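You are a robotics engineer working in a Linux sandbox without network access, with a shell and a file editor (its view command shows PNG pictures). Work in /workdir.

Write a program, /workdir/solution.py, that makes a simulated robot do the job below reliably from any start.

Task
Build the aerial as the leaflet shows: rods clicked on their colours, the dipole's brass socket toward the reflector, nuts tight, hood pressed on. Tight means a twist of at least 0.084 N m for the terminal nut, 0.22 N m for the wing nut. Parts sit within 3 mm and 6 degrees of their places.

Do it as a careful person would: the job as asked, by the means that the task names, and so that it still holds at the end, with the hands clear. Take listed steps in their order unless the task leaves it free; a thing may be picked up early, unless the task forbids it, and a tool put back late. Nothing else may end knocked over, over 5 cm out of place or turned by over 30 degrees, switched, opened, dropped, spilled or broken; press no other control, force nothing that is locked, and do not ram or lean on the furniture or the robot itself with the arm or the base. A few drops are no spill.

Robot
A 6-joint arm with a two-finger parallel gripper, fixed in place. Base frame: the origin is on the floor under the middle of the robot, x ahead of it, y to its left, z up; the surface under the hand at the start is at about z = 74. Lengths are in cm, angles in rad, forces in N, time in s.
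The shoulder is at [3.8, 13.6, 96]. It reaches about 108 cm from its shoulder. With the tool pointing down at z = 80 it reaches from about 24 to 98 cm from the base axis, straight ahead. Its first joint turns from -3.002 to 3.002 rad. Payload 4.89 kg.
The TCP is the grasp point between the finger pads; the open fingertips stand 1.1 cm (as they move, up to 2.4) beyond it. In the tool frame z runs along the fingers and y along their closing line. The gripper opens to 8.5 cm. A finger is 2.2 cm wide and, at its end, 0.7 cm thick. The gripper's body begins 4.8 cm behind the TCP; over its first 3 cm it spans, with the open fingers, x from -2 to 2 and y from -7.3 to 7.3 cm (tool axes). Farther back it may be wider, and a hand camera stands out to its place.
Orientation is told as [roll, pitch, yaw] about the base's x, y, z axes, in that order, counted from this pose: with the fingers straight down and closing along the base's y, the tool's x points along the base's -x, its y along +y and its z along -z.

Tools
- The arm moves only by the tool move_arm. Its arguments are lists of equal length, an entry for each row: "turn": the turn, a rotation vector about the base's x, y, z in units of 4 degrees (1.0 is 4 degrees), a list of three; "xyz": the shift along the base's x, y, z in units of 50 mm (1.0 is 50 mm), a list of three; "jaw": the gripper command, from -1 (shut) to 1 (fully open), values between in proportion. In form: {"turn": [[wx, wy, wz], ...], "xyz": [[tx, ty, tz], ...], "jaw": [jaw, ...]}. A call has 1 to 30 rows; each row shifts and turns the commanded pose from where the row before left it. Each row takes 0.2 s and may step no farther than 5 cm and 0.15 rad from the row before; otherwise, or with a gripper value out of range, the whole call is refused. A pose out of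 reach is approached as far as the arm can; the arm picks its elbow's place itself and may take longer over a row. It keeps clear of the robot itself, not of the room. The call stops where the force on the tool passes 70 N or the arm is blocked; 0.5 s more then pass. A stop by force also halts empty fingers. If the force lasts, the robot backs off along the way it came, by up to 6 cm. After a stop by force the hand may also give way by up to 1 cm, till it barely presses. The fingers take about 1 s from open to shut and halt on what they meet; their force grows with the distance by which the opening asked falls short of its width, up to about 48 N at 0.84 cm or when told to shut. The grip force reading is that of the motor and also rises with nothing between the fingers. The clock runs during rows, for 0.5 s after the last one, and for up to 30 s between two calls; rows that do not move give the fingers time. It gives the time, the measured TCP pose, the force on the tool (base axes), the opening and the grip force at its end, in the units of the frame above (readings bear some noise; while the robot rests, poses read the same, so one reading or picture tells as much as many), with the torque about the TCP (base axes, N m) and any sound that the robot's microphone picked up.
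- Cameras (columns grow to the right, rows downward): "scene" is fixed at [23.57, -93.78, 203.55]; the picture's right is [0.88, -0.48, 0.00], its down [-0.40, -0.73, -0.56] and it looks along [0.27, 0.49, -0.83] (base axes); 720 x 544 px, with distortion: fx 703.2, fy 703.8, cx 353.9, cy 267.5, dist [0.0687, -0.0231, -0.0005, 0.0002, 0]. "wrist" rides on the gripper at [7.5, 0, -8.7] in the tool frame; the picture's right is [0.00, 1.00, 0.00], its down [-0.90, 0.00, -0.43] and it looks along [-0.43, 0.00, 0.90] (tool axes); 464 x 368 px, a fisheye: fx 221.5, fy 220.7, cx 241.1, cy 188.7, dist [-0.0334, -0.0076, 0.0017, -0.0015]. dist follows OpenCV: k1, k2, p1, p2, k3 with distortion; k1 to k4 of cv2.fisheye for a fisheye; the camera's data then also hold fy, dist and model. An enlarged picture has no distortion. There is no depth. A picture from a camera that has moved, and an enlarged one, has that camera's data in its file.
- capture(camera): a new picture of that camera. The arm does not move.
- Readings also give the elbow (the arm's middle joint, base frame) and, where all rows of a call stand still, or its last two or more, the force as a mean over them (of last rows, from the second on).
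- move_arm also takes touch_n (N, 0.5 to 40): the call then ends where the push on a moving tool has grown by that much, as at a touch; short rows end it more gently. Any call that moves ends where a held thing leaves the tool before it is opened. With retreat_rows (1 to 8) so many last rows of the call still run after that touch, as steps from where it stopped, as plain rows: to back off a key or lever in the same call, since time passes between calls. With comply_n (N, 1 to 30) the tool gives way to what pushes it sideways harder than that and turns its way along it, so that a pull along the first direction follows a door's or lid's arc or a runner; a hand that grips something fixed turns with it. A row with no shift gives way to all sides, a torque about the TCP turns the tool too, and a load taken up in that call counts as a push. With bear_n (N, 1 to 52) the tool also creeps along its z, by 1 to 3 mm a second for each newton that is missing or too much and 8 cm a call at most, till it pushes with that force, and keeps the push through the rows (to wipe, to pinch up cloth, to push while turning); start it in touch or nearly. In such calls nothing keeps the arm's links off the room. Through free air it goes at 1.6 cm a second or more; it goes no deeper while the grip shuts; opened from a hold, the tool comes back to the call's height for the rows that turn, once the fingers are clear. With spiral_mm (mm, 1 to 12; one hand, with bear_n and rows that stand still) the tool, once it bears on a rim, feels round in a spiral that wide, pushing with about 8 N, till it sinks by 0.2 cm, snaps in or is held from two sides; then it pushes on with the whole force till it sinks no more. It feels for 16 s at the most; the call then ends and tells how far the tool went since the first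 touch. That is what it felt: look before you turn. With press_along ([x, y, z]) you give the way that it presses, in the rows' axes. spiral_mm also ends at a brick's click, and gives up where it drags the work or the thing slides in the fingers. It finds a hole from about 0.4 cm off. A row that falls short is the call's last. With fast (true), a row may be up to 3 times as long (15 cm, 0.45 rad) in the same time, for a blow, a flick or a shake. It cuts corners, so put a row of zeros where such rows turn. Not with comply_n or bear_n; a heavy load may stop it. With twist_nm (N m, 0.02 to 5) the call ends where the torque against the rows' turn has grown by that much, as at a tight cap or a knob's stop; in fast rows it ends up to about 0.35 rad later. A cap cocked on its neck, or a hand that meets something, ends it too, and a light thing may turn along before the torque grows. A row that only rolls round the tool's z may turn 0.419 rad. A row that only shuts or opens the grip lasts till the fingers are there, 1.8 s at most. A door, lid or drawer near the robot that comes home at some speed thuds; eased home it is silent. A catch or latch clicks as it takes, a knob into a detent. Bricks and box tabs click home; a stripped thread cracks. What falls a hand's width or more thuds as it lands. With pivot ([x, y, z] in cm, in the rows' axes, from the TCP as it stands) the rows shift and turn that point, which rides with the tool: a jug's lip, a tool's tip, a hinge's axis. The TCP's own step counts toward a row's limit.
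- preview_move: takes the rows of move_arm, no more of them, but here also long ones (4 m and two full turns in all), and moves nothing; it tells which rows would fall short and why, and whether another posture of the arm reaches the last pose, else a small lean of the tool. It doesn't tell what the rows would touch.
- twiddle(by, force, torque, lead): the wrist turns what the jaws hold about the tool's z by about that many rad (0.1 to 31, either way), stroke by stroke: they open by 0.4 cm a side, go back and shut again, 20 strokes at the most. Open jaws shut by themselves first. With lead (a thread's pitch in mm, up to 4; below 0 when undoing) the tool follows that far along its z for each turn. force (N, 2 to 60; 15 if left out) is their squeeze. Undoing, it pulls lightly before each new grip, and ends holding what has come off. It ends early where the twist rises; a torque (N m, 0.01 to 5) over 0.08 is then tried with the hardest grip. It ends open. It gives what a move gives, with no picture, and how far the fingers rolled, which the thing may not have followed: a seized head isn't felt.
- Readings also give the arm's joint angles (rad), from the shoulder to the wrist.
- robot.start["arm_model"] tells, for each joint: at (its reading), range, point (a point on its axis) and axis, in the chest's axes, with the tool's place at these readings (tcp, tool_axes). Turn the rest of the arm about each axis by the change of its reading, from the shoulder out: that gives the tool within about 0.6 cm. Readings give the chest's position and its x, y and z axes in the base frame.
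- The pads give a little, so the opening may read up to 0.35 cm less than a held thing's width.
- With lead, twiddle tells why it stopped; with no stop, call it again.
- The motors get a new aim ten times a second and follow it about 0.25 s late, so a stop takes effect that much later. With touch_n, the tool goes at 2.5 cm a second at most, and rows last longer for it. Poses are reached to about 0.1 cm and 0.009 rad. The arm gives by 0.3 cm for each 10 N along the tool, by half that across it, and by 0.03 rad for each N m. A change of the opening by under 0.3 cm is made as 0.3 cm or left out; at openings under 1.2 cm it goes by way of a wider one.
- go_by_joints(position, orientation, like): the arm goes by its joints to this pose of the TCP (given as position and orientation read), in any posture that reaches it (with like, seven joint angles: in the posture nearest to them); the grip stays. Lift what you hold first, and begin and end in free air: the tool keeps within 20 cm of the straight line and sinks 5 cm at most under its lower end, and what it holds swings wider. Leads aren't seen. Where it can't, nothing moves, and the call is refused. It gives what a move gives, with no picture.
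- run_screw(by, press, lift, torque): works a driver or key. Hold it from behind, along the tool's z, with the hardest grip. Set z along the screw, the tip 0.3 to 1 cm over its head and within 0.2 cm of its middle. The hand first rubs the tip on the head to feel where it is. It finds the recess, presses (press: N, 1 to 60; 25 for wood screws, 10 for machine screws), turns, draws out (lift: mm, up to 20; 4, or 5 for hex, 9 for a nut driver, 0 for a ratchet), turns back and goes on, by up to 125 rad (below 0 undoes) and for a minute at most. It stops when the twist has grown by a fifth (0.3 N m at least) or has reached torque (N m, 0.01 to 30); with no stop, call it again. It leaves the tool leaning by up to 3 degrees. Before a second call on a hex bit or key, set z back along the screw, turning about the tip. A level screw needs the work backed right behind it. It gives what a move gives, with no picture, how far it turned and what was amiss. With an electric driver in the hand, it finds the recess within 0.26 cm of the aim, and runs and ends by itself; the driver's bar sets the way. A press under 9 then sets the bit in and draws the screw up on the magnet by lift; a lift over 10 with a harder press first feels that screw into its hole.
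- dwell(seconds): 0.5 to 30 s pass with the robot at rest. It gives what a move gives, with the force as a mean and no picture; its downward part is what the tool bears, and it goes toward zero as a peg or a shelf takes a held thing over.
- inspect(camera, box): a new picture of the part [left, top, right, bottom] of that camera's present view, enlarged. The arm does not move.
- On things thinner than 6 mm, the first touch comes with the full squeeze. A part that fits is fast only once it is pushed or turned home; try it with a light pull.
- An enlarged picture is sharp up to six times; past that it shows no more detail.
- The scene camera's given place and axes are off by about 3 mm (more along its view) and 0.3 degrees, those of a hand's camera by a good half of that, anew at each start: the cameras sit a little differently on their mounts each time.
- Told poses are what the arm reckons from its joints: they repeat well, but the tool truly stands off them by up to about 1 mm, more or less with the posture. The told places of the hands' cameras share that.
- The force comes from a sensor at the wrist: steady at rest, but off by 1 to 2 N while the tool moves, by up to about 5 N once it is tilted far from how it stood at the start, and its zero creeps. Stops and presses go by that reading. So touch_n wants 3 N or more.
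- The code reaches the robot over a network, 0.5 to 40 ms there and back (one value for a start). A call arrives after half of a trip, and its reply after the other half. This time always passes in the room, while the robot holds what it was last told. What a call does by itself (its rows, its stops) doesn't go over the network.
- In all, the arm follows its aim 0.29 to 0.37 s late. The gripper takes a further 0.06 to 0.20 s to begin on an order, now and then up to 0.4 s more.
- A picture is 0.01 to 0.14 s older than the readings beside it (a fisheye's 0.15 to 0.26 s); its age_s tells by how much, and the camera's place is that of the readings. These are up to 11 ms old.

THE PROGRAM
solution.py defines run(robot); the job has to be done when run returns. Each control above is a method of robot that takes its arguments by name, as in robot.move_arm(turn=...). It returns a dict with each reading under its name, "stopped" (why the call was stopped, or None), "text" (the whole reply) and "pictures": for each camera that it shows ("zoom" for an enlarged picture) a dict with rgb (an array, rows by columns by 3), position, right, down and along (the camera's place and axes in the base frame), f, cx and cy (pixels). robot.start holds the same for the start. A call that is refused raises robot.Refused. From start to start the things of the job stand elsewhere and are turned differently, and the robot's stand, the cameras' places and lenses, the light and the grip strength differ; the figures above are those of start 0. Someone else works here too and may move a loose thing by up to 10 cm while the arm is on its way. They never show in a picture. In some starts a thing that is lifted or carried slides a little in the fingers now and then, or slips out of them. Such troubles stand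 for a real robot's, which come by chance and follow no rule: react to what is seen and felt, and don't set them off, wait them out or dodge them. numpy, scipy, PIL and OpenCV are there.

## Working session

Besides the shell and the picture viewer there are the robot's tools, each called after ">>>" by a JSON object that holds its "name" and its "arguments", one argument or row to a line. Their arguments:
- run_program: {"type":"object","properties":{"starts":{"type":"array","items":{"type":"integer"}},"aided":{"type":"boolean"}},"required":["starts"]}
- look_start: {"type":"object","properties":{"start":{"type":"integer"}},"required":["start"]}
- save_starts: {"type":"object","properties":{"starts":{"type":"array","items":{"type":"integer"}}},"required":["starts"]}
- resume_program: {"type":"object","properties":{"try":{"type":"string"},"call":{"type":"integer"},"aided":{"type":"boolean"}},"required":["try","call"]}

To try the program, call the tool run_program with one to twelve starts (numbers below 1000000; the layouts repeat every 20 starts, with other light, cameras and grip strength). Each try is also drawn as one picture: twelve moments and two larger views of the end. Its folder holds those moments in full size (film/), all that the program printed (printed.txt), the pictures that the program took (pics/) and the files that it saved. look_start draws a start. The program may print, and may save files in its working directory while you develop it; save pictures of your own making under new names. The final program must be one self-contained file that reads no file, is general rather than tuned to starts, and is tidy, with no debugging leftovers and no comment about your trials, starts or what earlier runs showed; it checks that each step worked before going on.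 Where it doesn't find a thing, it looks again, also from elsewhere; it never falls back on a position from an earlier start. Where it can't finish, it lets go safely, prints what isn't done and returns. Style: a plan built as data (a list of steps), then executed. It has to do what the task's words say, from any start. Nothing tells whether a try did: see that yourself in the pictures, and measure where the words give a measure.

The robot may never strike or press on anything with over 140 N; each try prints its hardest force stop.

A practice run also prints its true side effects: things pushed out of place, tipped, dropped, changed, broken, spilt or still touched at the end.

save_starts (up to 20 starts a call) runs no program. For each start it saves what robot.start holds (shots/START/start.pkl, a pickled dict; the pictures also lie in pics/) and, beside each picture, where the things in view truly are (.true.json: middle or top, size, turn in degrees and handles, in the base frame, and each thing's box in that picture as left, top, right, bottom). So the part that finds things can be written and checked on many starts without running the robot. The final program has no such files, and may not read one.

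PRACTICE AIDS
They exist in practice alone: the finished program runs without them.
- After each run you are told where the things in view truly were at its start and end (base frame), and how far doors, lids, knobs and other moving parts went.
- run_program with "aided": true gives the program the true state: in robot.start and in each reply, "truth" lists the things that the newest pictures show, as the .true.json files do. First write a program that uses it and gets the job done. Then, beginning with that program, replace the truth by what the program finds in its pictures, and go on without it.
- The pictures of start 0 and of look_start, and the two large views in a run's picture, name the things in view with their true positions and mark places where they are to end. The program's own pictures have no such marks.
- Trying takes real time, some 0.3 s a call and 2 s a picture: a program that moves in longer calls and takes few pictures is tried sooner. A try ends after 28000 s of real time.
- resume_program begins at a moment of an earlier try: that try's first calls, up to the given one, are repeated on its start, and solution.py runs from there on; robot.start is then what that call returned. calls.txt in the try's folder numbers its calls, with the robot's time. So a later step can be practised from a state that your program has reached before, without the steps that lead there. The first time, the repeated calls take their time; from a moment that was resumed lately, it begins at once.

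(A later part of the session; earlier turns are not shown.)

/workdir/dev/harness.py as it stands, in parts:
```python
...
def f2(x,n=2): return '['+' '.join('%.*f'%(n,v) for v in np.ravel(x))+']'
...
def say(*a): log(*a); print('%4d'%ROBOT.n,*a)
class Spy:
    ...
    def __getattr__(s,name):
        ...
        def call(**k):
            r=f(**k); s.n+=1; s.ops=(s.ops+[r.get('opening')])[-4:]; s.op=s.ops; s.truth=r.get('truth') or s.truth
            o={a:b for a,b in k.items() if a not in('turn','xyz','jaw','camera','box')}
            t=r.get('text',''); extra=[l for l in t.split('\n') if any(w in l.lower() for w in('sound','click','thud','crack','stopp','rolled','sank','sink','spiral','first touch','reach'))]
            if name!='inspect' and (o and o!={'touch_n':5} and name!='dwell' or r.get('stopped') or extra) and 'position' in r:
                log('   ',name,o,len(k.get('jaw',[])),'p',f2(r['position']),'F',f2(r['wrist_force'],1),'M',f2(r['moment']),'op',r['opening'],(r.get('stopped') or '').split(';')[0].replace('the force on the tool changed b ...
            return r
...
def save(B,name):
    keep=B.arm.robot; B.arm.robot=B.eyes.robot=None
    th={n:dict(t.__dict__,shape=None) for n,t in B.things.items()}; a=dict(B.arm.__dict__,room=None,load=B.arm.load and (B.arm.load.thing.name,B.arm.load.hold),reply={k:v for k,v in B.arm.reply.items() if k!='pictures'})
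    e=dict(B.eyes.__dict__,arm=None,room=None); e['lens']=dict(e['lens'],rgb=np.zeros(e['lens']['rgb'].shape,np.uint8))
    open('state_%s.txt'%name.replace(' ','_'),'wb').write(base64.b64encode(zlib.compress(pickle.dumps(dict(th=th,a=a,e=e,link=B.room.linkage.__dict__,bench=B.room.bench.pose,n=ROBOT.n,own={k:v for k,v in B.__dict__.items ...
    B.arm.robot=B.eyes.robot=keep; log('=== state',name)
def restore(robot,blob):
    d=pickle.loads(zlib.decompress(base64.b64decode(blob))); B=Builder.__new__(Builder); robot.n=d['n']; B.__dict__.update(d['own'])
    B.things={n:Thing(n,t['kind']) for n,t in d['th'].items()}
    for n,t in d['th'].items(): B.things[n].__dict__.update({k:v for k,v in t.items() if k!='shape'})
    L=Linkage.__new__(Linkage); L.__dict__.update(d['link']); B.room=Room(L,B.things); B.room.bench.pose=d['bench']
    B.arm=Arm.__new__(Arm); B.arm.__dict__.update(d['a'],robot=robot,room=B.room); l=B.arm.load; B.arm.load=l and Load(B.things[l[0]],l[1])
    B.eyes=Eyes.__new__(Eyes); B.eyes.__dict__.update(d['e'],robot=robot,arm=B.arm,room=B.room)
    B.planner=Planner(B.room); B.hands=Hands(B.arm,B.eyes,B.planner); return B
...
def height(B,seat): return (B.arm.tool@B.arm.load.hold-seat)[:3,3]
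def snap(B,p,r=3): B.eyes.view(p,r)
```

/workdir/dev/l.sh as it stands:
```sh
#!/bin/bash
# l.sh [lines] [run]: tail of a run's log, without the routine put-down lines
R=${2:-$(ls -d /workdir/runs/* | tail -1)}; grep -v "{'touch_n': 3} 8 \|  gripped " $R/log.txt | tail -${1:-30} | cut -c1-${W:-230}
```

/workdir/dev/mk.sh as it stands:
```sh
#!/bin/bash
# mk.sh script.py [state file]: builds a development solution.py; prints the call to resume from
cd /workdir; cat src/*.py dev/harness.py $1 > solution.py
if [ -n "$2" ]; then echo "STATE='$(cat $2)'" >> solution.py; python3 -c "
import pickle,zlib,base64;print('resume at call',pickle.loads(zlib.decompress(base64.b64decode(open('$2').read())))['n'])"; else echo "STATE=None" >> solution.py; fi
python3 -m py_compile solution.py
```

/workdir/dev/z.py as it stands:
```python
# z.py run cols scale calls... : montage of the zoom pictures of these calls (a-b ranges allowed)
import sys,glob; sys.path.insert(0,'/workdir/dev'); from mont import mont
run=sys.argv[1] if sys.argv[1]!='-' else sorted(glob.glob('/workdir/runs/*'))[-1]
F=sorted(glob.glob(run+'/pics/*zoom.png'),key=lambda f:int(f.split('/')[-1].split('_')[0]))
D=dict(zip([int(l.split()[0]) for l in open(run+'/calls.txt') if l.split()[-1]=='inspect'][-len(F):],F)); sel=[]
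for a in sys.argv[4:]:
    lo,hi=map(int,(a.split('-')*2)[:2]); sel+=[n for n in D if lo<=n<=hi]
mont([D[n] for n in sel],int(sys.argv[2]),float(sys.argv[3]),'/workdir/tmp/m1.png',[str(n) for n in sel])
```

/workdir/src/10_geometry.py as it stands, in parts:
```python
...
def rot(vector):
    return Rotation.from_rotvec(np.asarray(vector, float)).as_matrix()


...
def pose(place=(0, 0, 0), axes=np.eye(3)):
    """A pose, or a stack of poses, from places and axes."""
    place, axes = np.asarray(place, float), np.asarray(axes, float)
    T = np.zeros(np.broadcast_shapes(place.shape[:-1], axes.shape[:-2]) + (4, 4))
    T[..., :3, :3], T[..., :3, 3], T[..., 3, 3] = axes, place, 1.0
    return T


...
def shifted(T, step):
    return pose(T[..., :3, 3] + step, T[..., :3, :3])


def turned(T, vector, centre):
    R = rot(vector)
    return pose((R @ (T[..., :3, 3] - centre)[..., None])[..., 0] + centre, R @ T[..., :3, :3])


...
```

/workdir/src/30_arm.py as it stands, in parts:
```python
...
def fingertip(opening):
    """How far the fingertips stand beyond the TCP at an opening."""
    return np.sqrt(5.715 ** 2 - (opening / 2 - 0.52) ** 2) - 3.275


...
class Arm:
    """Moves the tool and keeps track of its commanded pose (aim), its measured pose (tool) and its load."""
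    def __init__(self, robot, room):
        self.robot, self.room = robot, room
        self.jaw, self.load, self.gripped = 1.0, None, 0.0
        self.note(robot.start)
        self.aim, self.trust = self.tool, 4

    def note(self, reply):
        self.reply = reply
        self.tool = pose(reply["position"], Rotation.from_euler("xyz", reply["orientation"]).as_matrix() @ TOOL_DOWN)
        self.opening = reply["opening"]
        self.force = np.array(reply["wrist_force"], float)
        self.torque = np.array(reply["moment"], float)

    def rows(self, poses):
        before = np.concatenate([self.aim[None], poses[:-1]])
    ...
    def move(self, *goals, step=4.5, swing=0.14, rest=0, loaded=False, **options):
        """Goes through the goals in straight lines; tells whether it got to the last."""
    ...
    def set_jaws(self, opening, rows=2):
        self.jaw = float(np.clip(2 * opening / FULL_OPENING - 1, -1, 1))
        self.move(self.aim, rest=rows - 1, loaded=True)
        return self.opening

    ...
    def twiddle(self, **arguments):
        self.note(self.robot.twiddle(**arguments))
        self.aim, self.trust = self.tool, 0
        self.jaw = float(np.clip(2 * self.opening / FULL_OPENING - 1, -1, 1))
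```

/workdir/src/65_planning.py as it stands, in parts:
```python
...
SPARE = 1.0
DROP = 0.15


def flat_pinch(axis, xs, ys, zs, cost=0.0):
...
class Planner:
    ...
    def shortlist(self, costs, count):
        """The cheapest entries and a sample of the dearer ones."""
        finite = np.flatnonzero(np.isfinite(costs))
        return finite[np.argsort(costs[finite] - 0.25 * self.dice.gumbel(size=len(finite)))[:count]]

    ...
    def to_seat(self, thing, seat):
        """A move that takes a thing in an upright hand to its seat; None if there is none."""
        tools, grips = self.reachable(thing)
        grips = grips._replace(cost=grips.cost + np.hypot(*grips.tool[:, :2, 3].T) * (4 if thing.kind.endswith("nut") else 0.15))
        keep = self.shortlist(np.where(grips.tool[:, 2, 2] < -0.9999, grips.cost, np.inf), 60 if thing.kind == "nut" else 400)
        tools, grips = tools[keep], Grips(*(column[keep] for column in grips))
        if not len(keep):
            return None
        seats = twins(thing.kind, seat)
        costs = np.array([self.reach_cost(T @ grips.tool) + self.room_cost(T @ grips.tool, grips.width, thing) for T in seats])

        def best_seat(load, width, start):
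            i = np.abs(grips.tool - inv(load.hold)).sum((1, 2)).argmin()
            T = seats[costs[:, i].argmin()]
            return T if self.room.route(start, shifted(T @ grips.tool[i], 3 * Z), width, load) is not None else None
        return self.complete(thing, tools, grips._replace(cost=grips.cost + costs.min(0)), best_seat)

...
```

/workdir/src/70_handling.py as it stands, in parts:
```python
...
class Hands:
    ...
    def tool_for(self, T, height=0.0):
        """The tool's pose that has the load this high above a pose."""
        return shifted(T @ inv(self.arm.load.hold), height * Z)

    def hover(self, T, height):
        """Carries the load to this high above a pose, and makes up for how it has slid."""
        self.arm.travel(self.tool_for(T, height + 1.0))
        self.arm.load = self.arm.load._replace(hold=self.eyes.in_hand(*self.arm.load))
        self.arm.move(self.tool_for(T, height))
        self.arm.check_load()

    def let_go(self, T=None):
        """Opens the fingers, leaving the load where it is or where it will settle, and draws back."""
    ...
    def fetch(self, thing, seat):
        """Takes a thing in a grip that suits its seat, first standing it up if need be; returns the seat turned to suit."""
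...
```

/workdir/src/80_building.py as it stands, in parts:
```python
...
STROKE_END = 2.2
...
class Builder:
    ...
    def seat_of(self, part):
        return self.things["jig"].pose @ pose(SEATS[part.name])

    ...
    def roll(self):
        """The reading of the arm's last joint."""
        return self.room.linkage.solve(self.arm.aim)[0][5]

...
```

```bash
cd /workdir; W=260 dev/l.sh 32 | grep -v "^[a-z]"; python3 dev/z.py - 3 1 430-433 447-455 490-493
```

```text
 426     move_arm {'touch_n': 4} 7 p [63.81 5.08 82.17] F [-0.2 -0.5 1.0] M [0.04 -0.01 -0.04] op 4.2 stopped in row 3: touch 
 426 [0.01 -0.01 0.01]
 427     move_arm {'bear_n': 45} 15 p [63.81 5.08 82.10] F [-11.3 1.1 43.7] M [0.04 0.27 -0.09] op 4.2  
 427 [0.02 -0.01 -0.08] [-11.3   1.1  43.7] t: 574.6
 428 [0.01 -0.01 -0.07] [-8.4 -1.1 39.6]
 431 === state dipole done
 440 study balun True [86.3 -29.3 74.6] tilt 0 lift -0.05 ERR [-0.02 0.10 0.00] tilt 0/0
 440 pick balun w1.80 lean 0/0 hold [0.00 0.00 2.23] out [0.0 0.0 3.0] to [61.3 5.0 82.0] tilt 0
 448   in_hand balun near [0.02 -0.09 0.00][-0.0 0.1 0.0] 0.57 far [0.02 -0.09 0.02][-0.0 -0.0 0.0] 0.53 ERR [-0.04 -0.02 -0.03] tilt 0/0
 449 === state balun
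 450     move_arm {'touch_n': 4} 8 p [61.31 5.08 84.95] F [0.2 -0.2 0.5] M [0.00 0.05 0.00] op 1.81 stopped in row 8: touch 
 450 [0.01 -0.01 0.11]
 454 === state balun done
 463 study first nut True [49.5 -29.4 74.7] tilt 90 lift 0.07 ERR [0.06 0.05 0.09] tilt 90/90
 463 pick first nut w1.32 lean 45/45 hold [-0.20 0.00 2.44] out [0.0 0.0 3.0] to [44.9 -29.0 74.0] tilt 0
 471   in_hand first nut near [0.05 -0.09 0.00][-0.0 -0.0 0.0] 0.69 far [0.08 -0.10 0.03][0.0 6.9 -0.0] 0.60 ERR [-0.15 0.11 0.00] tilt 0/1
 484 study first nut True [45.1 -29.1 74.9] tilt 0 lift 0.05 ERR [-0.04 -0.03 0.10] tilt 0/0
 484 pick first nut w1.32 lean 0/0 hold [0.00 0.00 1.99] out [0.0 0.0 3.0] to [59.2 5.0 82.1] tilt 0
 492   in_hand first nut near [0.06 -0.09 0.00][0.0 -0.0 0.0] 0.58 far [0.08 -0.10 -0.03][0.0 -0.1 -0.0] 0.60 ERR [-0.06 0.01 0.01] tilt 0/0
 493 === state nut
```

View /workdir/tmp/m1.png

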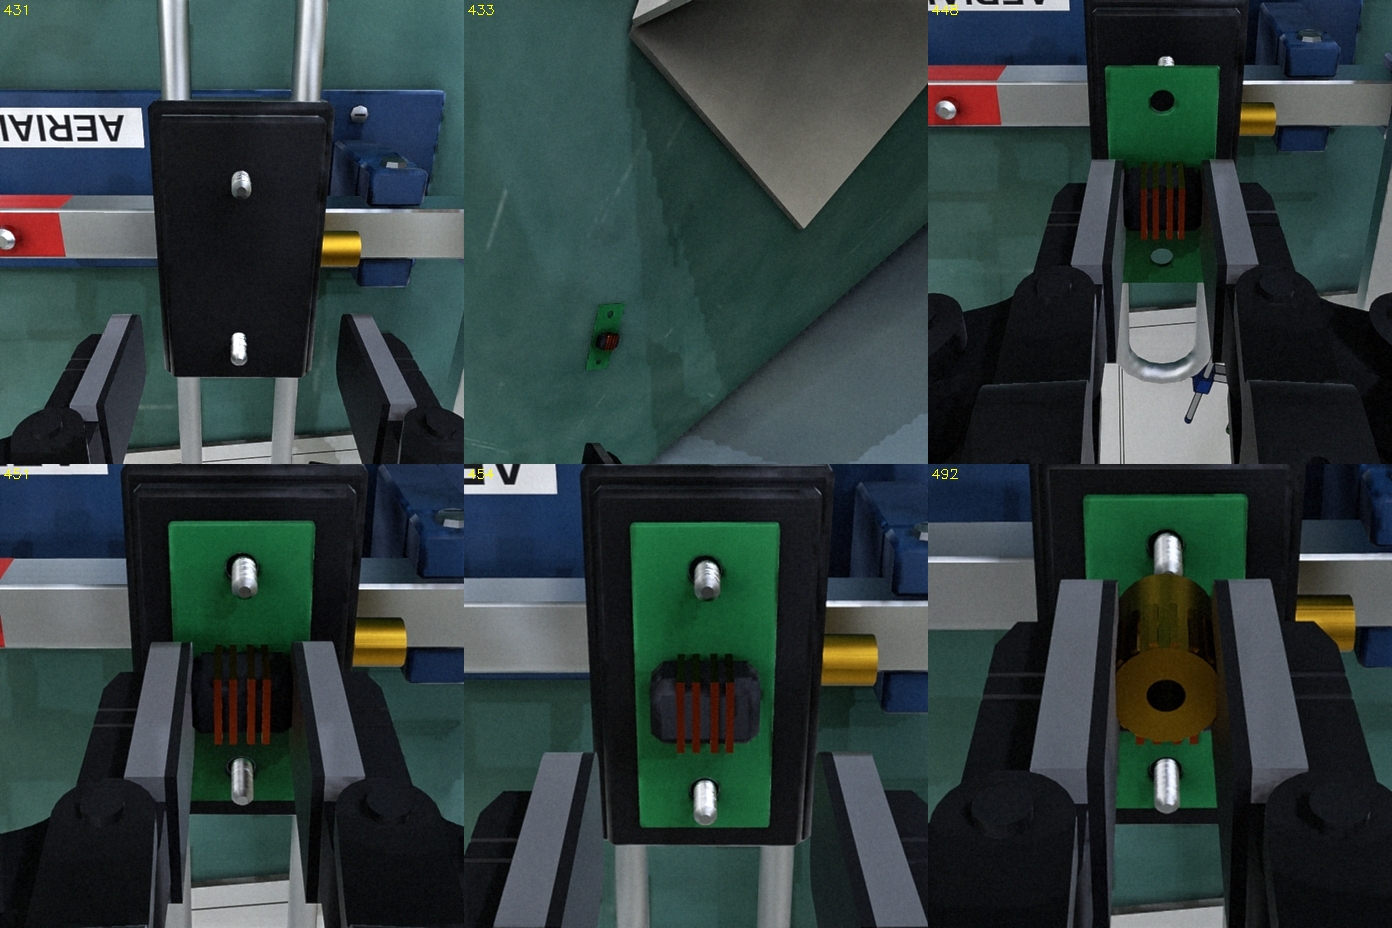

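```bash
cd /workdir
python3 - <<'E'
import re
p='src/30_arm.py'; s=open(p).read()
s=s.replace('''        self.jaw, self.load, self.gripped = 1.0, None, 0.0
''','''        self.jaw, self.load, self.gripped, self.heard = 1.0, None, 0.0, ""
''')
s=s.replace('''        self.torque = np.array(reply["moment"], float)
''','''        self.torque = np.array(reply["moment"], float)
        self.heard += str(reply.get("heard", ""))
''')
open(p,'w').write(s)
p='src/65_planning.py'; s=open(p).read()
s=s.replace('''        keep = self.shortlist(np.where(grips.tool[:, 2, 2] < -0.9999, grips.cost, np.inf), 60 if thing.kind == "nut" else 400)
''','''        suited = (grips.tool[:, 2, 2] < -0.9999) & (grips.tool[:, 2, 3] - fingertip(grips.width) > LEAST_TIPS.get(thing.kind, -9))
        keep = self.shortlist(np.where(suited, grips.cost, np.inf), 60 if thing.kind == "nut" else 400)
''')
s=s.replace('''DROP = 0.15
''','''DROP = 0.15
LEAST_TIPS = {"nut": 0.72}
''')
open(p,'w').write(s)
p='dev/harness.py'; s=open(p).read()
s=s.replace("('sound','click',","('heard','sound','click',")
s=s.replace("B.arm=Arm.__new__(Arm); B.arm.__dict__.update(d['a'],","B.arm=Arm.__new__(Arm); B.arm.heard=''; B.arm.__dict__.update(d['a'],")
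open(p,'w').write(s)
E
cat > dev/s4.py <<'E'
def last(a,n=2): return ' | '.join(l for l in a.reply['text'].split('\n') if not l.split(':')[0] in ('t','position','orientation','wrist_force','moment','opening','grasp_force','joint angles','elbow','chest position','chest axes') and not l.startswith('joints allow'))
def script(B):
    T=B.things; a=B.arm; H=B.hands
    for name in ('first nut','second nut'):
        n=T[name]; B.seat=seat=H.fetch(n,B.seat_of(n)); H.hover(seat,1.3); save(B,name)
        a.move(H.tool_for(seat,-.05),step=.2,touch_n=4); say(f2(height(B,seat)),B.roll())
        back=max(0,B.roll()+2-STROKE_END); c=seat[:3,3]
        a.move(turned(a.aim,back*Z,c),turned(a.aim,(back-2)*Z,c),bear_n=4); say(f2(height(B,seat)),a.force)
        say('pull',a.move(shifted(a.aim,.4*Z),step=.1,touch_n=6),f2(height(B,seat)))
        a.load=None; n.pose=seat; n.built=True; a.set_jaws(2.3)
        a.move(pose(c+(1.3+fingertip(1.3))*Z,a.aim[:3,:3])); snap(B,c)
        for k in range(4):
            a.twiddle(by=31,force=15,torque=.15,**({'lead':.05} if name=='second nut' else {})); say(last(a),f2(a.tool[:3,3]-c),a.opening,a.torque,B.roll()); snap(B,c)
            if 'twist' in last(a) or 'tight' in last(a): break
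        a.move(shifted(a.aim,3*Z)); snap(B,c); save(B,name+' done')
    h=T['hood']; B.seat=seat=H.fetch(h,B.seat_of(h)); H.hover(seat,2.7); save(B,'hood')
    a.move(H.tool_for(seat,-.05),step=.2,touch_n=4); say(f2(height(B,seat)),a.force)
    H.let_go(seat); snap(B,seat[:3,3],5); a.set_jaws(.4)
    a.move(pose(seat[:3,3]+(2.9+fingertip(.4)+.8)*Z,a.aim[:3,:3]))
    a.move(shifted(a.aim,-1*Z),step=.2,touch_n=3)
    for k in range(8):
        a.move(shifted(a.aim,-.2*Z),loaded=True,rest=1); say(a.tool[2,3]-seat[2,3]-2.9-fingertip(.4),a.force,a.reply.get('heard'))
        if a.reply.get('heard'): break
    a.move(shifted(a.aim,5*Z)); snap(B,seat[:3,3],5); h.built=True; save(B,'hood done')
E
dev/mk.sh dev/s4.py runs/032_start42/state_balun_done.txt
```

```text
resume at call 454
```

>>> {"name": "resume_program", "arguments": {
  "try": "032_start42",
  "call": 454,
  "aided": true
}}

```text
start 42: the program ran to its end; ended at 1042 s after 119 calls; force stops 0; side effects: none; picture: runs/033_start42/film.png
truly, at the start (base frame, cm): reflector bar middle [43.0, -41.6, 75.0], turned -178.0 degrees; balun board middle [86.3, -29.4, 74.6], turned -152.0 degrees; wing nut middle [47.5, -22.8, 74.7], turned 133.0 degrees; folded dipole middle [62.4, -31.6, 76.1], turned 40.0 degrees; terminal nut middle [49.4, -29.5, 74.6], turned -51.0 degrees; terminal nut middle [51.7, -10.0, 74.6], turned 105.0 degrees; weather hood middle [61.4, -55.3, 75.4], turned 109.0 degrees; director rod middle [46.5, 13.1, 75.0], turned -90.0 degrees; director rod middle [44.7, 24.5, 75.0], turned -93.0 degrees; director rod middle [62.1, 18.4, 75.0], turned 147.0 degrees; director rod middle [54.1, 3.3, 75.0], turned -151.0 degrees; director rod middle [61.8, 45.4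, 75.0], turned -125.0 degrees; short batten middle [56.2, -35.1, 75.2], turned -93.0 degrees; narrow board middle [58.3, -46.8, 74.4], turned -90.0 degrees
truly, at the end (base frame, cm): reflector bar middle [61.3, 12.8, 79.8], turned -90.0 degrees; wing nut middle [61.3, 12.8, 81.7], turned 29.0 degrees; folded dipole middle [61.3, 5.5, 81.0], turned -90.0 degrees; weather hood middle [61.3, 5.0, 83.1], turned 90.0 degrees; director rod middle [45.2, 43.0, 75.5], turned 165.0 degrees; director rod middle [44.7, 24.5, 75.0], turned -93.0 degrees; director rod middle [68.5, 28.1, 75.5], turned 165.0 degrees; director rod middle [44.9, 1.0, 75.5], turned 15.0 degrees; director rod middle [61.8, 45.4, 75.0], turned -125.0 degrees; leaflet middle [84.4, 4.0, 87.3], turned -84.0 degrees; long batten middle [55.9, 28.6, 75.2], turned -86.0 degrees; short batten middle [56.2, -35.1, 75.2], turned -93.0 degrees
 494 [-0.01 0.00 0.63] -0.15935303193783273
 495 [-0.10 0.11 0.61] [-2.6  2.6  3.5]
 496 pull False [-0.11 0.12 0.61]
 500 mean force: [0.2, 0.2, 0.46] | fingers rolled: 16.581 | strokes: 6 [0.03 0.12 3.59] 1.92 [-0.05  0.02  0.01] 2.714850835598219
 502 mean force: [0.17, 0.01, 0.51] | fingers rolled: 15.708 | strokes: 6 [-0.02 0.15 3.54] 1.92 [-0.07  0.05  0.  ] 2.7278505808589175
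 504 mean force: [0.1, -0.56, 0.28] | fingers rolled: 3.019 | strokes: 4 | stopped: the twist at the wrist rose to the torque asked for [0.02 0.15 3.59] 1.92 [0.08 0.03 0.  ] -0.13217494145488942
 526 [0.02 -0.02 0.62] -0.14768420491163567
 527 [-0.05 0.12 0.60] [-1.4  6.5  3.6]
 528 pull False [-0.05 0.13 0.60]
 532 mean force: [-0.06, -0.04, 0.29] | fingers rolled: 16.581 | strokes: 6 [0.01 0.11 3.67] 1.96 [0.   0.03 0.01] 2.7225281267705115
 534 mean force: [-0.34, -0.39, 0.5] | fingers rolled: 15.708 | strokes: 6 [-0.03 0.07 3.62] 1.99 [0.02 0.04 0.03] 2.7262838230222046
 536 mean force: [0.25, -0.19, 0.51] | fingers rolled: 3.403 | strokes: 4 | stopped: the twist at the wrist rose to the torque asked for [0.04 0.13 3.62] 1.92 [0.   0.09 0.01] -0.005643135750814444
 558 [0.01 0.02 0.19] [ 0.4 -0.4  0.7]
 565 0.06088341511841566 [ 0.3 -0.1  4.8] None
 566 0.04088341511841964 [-0.9  0.   9.6] None
 567 0.030883415118414526 [-0.7 -1.3 12. ] None
 568 0.04088341511841964 [-2.8  0.4 16.8] None
 569 0.030883415118414526 [-0.6  0.1 20.9] None
 570 0.010883415118418505 [-3.6 -1.2 26.5] None
 571 -0.06911658488157979 [-3.1 -0.1 29.2] snap
```

```bash
cd /workdir; W=260 dev/l.sh 52 | grep -v "^[a-z]" | grep -v twiddle; python3 dev/z.py - 4 0.75 499-507 531-539 556-575
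```

```text
 471   in_hand first nut near [0.04 -0.04 0.00][-0.0 -0.0 0.0] 0.78 far [-0.03 -0.01 0.14][-0.0 0.3 0.0] 0.60 ERR [-0.08 0.10 -0.02] tilt 0/1
 484 study first nut True [44.9 -29.2 74.9] tilt 0 lift 0.06 ERR [0.02 0.00 0.11] tilt 0/0
 484 pick first nut w1.32 lean 0/0 hold [0.00 0.00 2.39] out [0.0 0.0 3.0] to [59.2 5.0 82.1] tilt 0
 492   in_hand first nut near [0.07 -0.11 0.00][-0.0 0.0 0.0] 0.54 far [0.10 -0.11 -0.04][-0.0 0.2 0.0] 0.59 ERR [-0.06 -0.02 0.03] tilt 0/1
 493 === state first nut
 494     move_arm {'touch_n': 4} 7 p [59.29 5.09 86.01] F [0.4 -0.7 0.4] M [0.03 0.05 0.01] op 1.27 stopped in row 5: touch 
 494 [-0.01 0.00 0.63] -0.15935303193783273
 495     move_arm {'bear_n': 4} 16 p [59.10 4.91 85.99] F [-2.6 2.6 3.5] M [0.14 0.14 0.02] op 1.23  
 495 [-0.10 0.11 0.61] [-2.6  2.6  3.5]
 496     move_arm {'touch_n': 6} 4 p [59.11 4.90 85.99] F [-0.7 2.8 0.3] M [0.01 0.09 0.01] op 1.2 stopped in row 4: touch 
 496 pull False [-0.11 0.12 0.61]
 500 mean force: [0.2, 0.2, 0.46] | fingers rolled: 16.581 | strokes: 6 [0.03 0.12 3.59] 1.92 [-0.05  0.02  0.01] 2.714850835598219
 502 mean force: [0.17, 0.01, 0.51] | fingers rolled: 15.708 | strokes: 6 [-0.02 0.15 3.54] 1.92 [-0.07  0.05  0.  ] 2.7278505808589175
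 504 mean force: [0.1, -0.56, 0.28] | fingers rolled: 3.019 | strokes: 4 | stopped: the twist at the wrist rose to the torque asked for [0.02 0.15 3.59] 1.92 [0.08 0.03 0.  ] -0.13217494145488942
 507 === state first nut done
 516 study second nut True [47.9 -14.0 74.9] tilt 0 lift 0.04 ERR [0.01 -0.01 0.09] tilt 0/0
 516 pick second nut w1.32 lean 0/0 hold [-0.00 -0.00 2.39] out [0.0 0.0 3.0] to [63.4 5.0 82.1] tilt 0
 524   in_hand second nut near [0.08 -0.10 0.00][-0.0 -0.0 0.0] 0.68 far [0.09 -0.10 -0.01][0.0 -0.3 -0.0] 0.70 ERR [-0.05 0.01 0.07] tilt 0/0
 525 === state second nut
 526     move_arm {'touch_n': 4} 7 p [63.49 5.08 85.98] F [-0.2 -0.3 0.3] M [0.03 -0.04 0.03] op 1.27 stopped in row 5: touch 
 526 [0.02 -0.02 0.62] -0.14768420491163567
 527     move_arm {'bear_n': 4} 16 p [63.34 4.95 85.96] F [-1.4 6.5 3.6] M [-0.01 0.02 0.03] op 1.27  
 527 [-0.05 0.12 0.60] [-1.4  6.5  3.6]
 528     move_arm {'touch_n': 6} 4 p [63.33 4.95 85.96] F [-1.9 2.8 1.1] M [-0.01 -0.05 0.01] op 1.27 stopped in row 4: touch 
 528 pull False [-0.05 0.13 0.60]
 532 mean force: [-0.06, -0.04, 0.29] | fingers rolled: 16.581 | strokes: 6 [0.01 0.11 3.67] 1.96 [0.   0.03 0.01] 2.7225281267705115
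 534 mean force: [-0.34, -0.39, 0.5] | fingers rolled: 15.708 | strokes: 6 [-0.03 0.07 3.62] 1.99 [0.02 0.04 0.03] 2.7262838230222046
 536 mean force: [0.25, -0.19, 0.51] | fingers rolled: 3.403 | strokes: 4 | stopped: the twist at the wrist rose to the torque asked for [0.04 0.13 3.62] 1.92 [0.   0.09 0.01] -0.005643135750814444
 539 === state second nut done
 548 study hood True [61.5 -55.3 75.5] tilt 0 lift -0.00 ERR [0.06 0.02 0.05] tilt 0/0
 548 pick hood w4.20 lean 0/0 hold [-0.00 -0.00 2.12] out [0.0 0.0 3.0] to [61.2 5.0 81.6] tilt 0
 556   in_hand hood near [0.01 -0.09 0.00][-0.0 -0.0 0.0] 0.74 far [0.02 -0.09 -0.00][-0.0 -0.6 0.0] 0.73 ERR [-0.10 -0.01 0.01] tilt 0/1
 557 === state hood
 558     move_arm {'touch_n': 4} 14 p [61.34 5.10 85.32] F [0.4 -0.4 0.7] M [0.00 0.04 0.02] op 4.2 stopped in row 14: touch 
 558 [0.01 0.02 0.19] [ 0.4 -0.4  0.7]
 564     move_arm {'touch_n': 3} 5 p [61.30 4.97 86.99] F [0.5 -0.3 0.7] M [0.01 0.07 0.00] op 0.0 stopped in row 5: touch 
 565 0.06088341511841566 [ 0.3 -0.1  4.8] None
 566 0.04088341511841964 [-0.9  0.   9.6] None
 567 0.030883415118414526 [-0.7 -1.3 12. ] None
 568 0.04088341511841964 [-2.8  0.4 16.8] None
 569 0.030883415118414526 [-0.6  0.1 20.9] None
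 570 0.010883415118418505 [-3.6 -1.2 26.5] None
 571     move_arm {} 2 p [61.31 4.96 86.84] F [-3.1 -0.1 29.2] M [0.03 0.22 0.00] op 0.0  heard: snap
 571 -0.06911658488157979 [-3.1 -0.1 29.2] snap
 572     move_arm {} 2 p [61.31 4.97 90.63] F [0.4 -0.3 0.4] M [0.01 0.09 0.01] op 0.4 stopped in row 2: the held thing left the tool 
 573 === state hood done
```

View /workdir/tmp/m1.png

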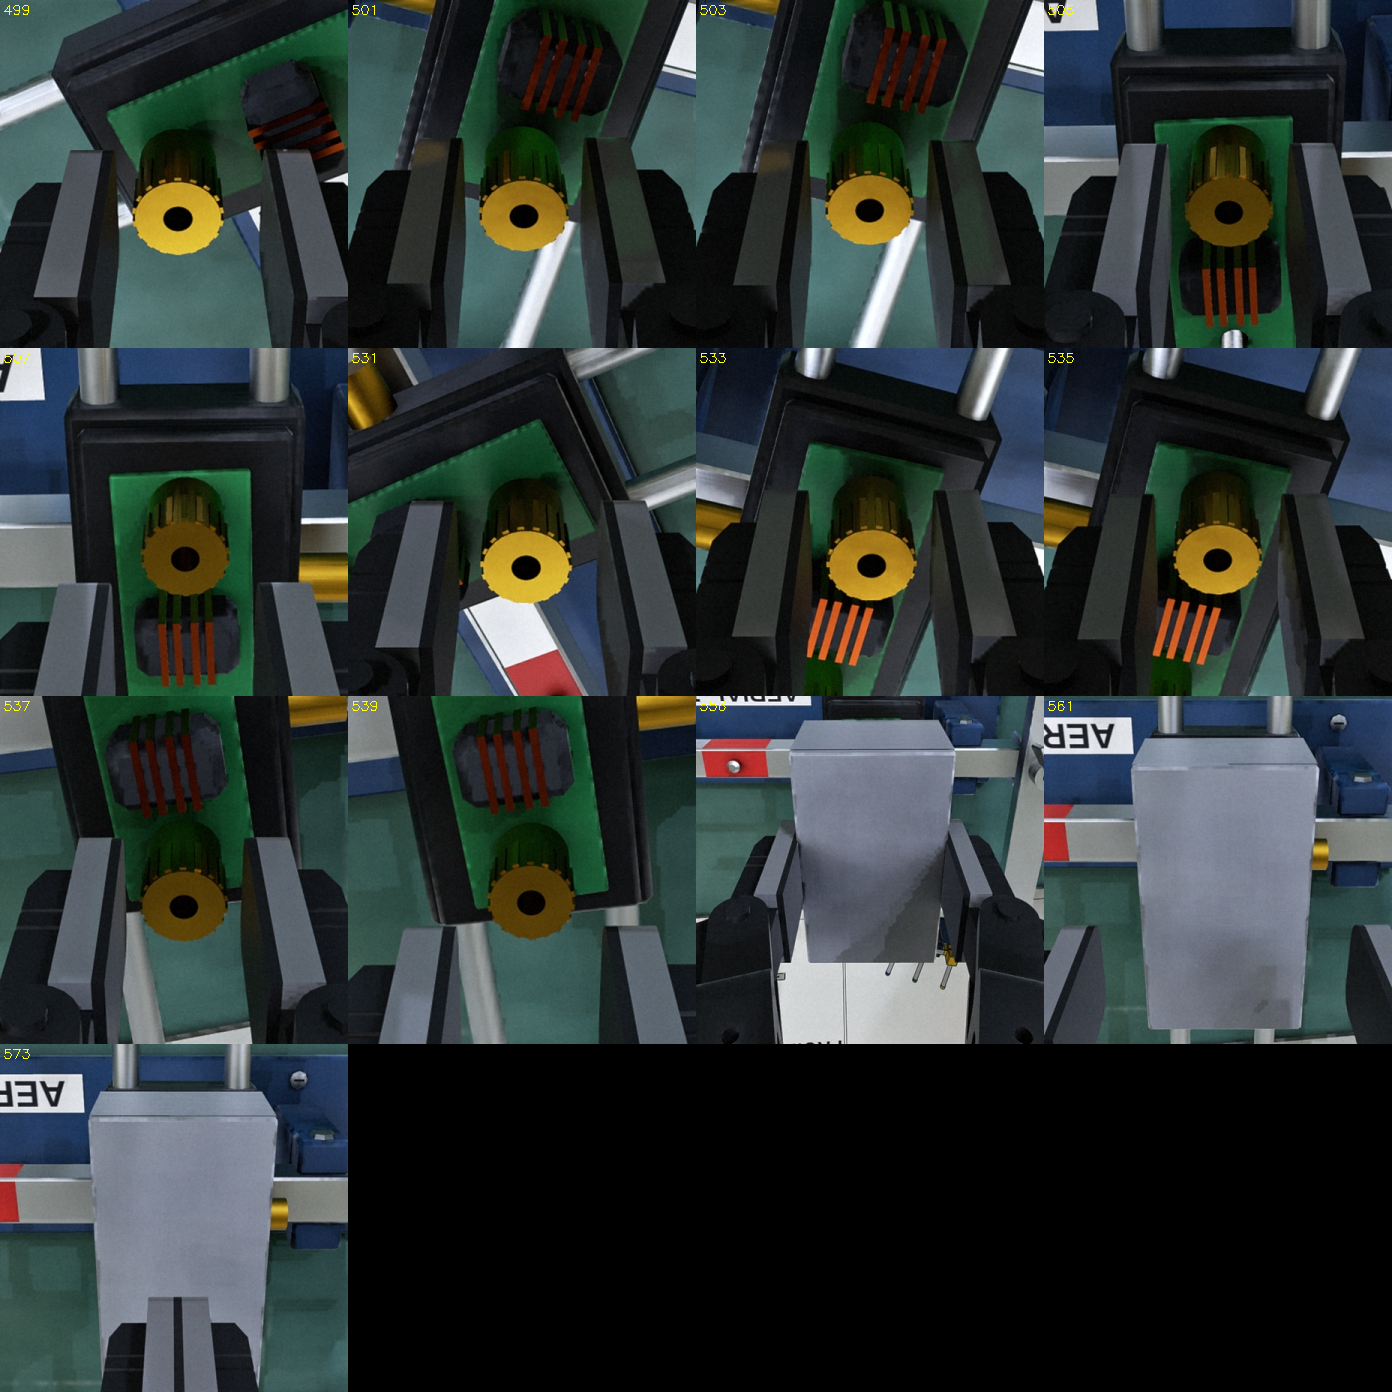

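```bash
cd /workdir; cat > dev/s5.py <<'E'
def script(B):
    T=B.things; a=B.arm; H=B.hands; seat=B.seat; c=seat[:3,3]
    a.move(shifted(a.aim,-2.9*Z)); a.move(a.aim@pose(axes=rot(-1.5*Z)),swing=.4); say(f2(a.tool[:3,3]-c),a.torque)
    say(a.set_jaws(.4,3),a.force,a.torque)
    for k in range(30):
        ok=a.move(a.aim@pose(axes=rot(.1*Z)),loaded=True,rest=1); say(k,ok,a.force,a.torque,a.opening,a.heard)
        if a.heard: break
    a.set_jaws(2.3); a.move(shifted(a.aim,3*Z))
E
dev/mk.sh dev/s5.py runs/033_start42/state_second_nut_done.txt
```

```text
resume at call 539
```

>>> {"name": "resume_program", "arguments": {
  "try": "033_start42",
  "call": 539
}}

```text
start 42: the program ran to its end; ended at 1032 s after 35 calls; force stops 0; side effects: none; picture: runs/034_start42/film.png
truly, at the start (base frame, cm): reflector bar middle [43.0, -41.6, 75.0], turned -178.0 degrees; balun board middle [86.3, -29.4, 74.6], turned -152.0 degrees; wing nut middle [47.5, -22.8, 74.7], turned 133.0 degrees; folded dipole middle [62.4, -31.6, 76.1], turned 40.0 degrees; terminal nut middle [49.4, -29.5, 74.6], turned -51.0 degrees; terminal nut middle [51.7, -10.0, 74.6], turned 105.0 degrees; weather hood middle [61.4, -55.3, 75.4], turned 109.0 degrees; director rod middle [46.5, 13.1, 75.0], turned -90.0 degrees; director rod middle [44.7, 24.5, 75.0], turned -93.0 degrees; director rod middle [62.1, 18.4, 75.0], turned 147.0 degrees; director rod middle [54.1, 3.3, 75.0], turned -151.0 degrees; director rod middle [61.8, 45.4, 75.0], turned -125.0 degrees; short batten middle [56.2, -35.1, 75.2], turned -93.0 degrees; narrow board middle [58.3, -46.8, 74.4], turned -90.0 degrees
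truly, at the end (base frame, cm): reflector bar middle [61.3, 12.8, 79.8], turned -90.0 degrees; balun board middle [61.4, 5.0, 82.7], turned -89.0 degrees; wing nut middle [61.3, 12.8, 81.7], turned 29.0 degrees; folded dipole middle [61.3, 5.5, 81.0], turned -90.0 degrees; terminal nut middle [59.2, 5.0, 83.1], turned -160.0 degrees; terminal nut middle [63.4, 5.0, 83.1], turned -173.0 degrees; weather hood middle [61.4, -55.3, 75.4], turned 109.0 degrees; director rod middle [45.2, 43.0, 75.5], turned 165.0 degrees; director rod middle [44.7, 24.5, 75.0], turned -93.0 degrees; director rod middle [68.5, 28.1, 75.5], turned 165.0 degrees; director rod middle [44.9, 1.0, 75.5], turned 15.0 degrees; director rod middle [61.8, 45.4, 75.0], turned -125.0 degrees; leaflet middle [84.4, 4.0, 87.3], turned -84.0 degrees; long batten middle [55.9, 28.6, 75.2], turned -86.0 degrees; short batten middle [56.2, -35.1, 75.2], turned -93.0 degrees
 541 [0.02 0.11 3.73] [0.04 0.04 0.04]
 542 1.2 [ 1.  -1.1  0.5] [0.1  0.1  0.08]
 543 0 True [ 0.8 -0.9  0.5] [0.08 0.07 0.16] 1.23 
 544 1 True [ 0.5 -0.4  0.4] [0.04 0.09 0.15] 1.27 
 545 2 True [ 0.2 -0.4  0.5] [0.05 0.02 0.16] 1.27 
 546 3 True [0.1 0.2 0.5] [-0.06  0.02  0.09] 1.27 
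 547 4 True [ 0.3 -0.2  0.4] [0.01 0.06 0.11] 1.27 
 548 5 True [ 0.1 -0.1  0.7] [-0.03  0.05  0.06] 1.27 
 549 6 True [-0.3 -0.2  0.5] [0.01 0.01 0.01] 1.23 
 550 7 True [ 0.  -0.5  0.4] [ 0.04 -0.04  0.06] 1.2 
 551 8 True [0.3 0.  1.3] [-0.04  0.07  0.19] 1.23 
 552 9 True [ 0.  -0.3  1. ] [-0.01  0.01  0.17] 1.27 
 553 10 True [ 0.6 -0.7  0.4] [0.07 0.1  0.12] 1.27 
 554 11 True [ 0.6 -0.4  0.8] [0.   0.09 0.08] 1.27 
 555 12 True [ 0.8 -0.8  0.5] [0.1  0.06 0.08] 1.27 
 556 13 True [ 0.4 -0.5  0.6] [0.03 0.08 0.04] 1.27 
 557 14 True [ 0.6 -0.4  0.6] [ 0.05  0.12 -0.01] 1.23 
 558 15 True [ 0.3 -0.6  0.8] [0.03 0.06 0.07] 1.2 
 559 16 True [ 0.  -0.5  0.6] [0.06 0.04 0.18] 1.23 
 560 17 True [-0.1  0.   0.5] [0.02 0.05 0.13] 1.27 
 561 18 True [ 0.5 -0.3  0. ] [0.03 0.07 0.13] 1.27 
 562 19 True [ 0.4 -0.7  0.7] [0.08 0.1  0.11] 1.27 
 563 20 True [0.5 0.  0.4] [0.01 0.08 0.07] 1.27 
 564 21 True [0.3 0.3 0.7] [0.01 0.11 0.01] 1.27 
 565 22 True [-0.4  0.2  0.6] [ 0.02 -0.01  0.  ] 1.23 
 566 23 True [ 0.2 -0.7 -0.1] [0.07 0.04 0.08] 1.2 
 567 24 True [ 0.6 -0.5  0.5] [0.07 0.07 0.17] 1.23 
 568 25 True [ 0.2 -0.2  0.6] [0.04 0.07 0.15] 1.27 
 569 26 True [ 0.  -0.2  0. ] [-0.01  0.    0.16] 1.27 
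 570 27 True [ 0.3 -0.1  0.6] [-0.03  0.04  0.12] 1.27 
 571 28 True [ 0.6 -0.1  0.3] [-0.03  0.06  0.06] 1.27 
 572 29 True [ 0.4 -0.3  0.2] [0.   0.04 0.04] 1.27
```

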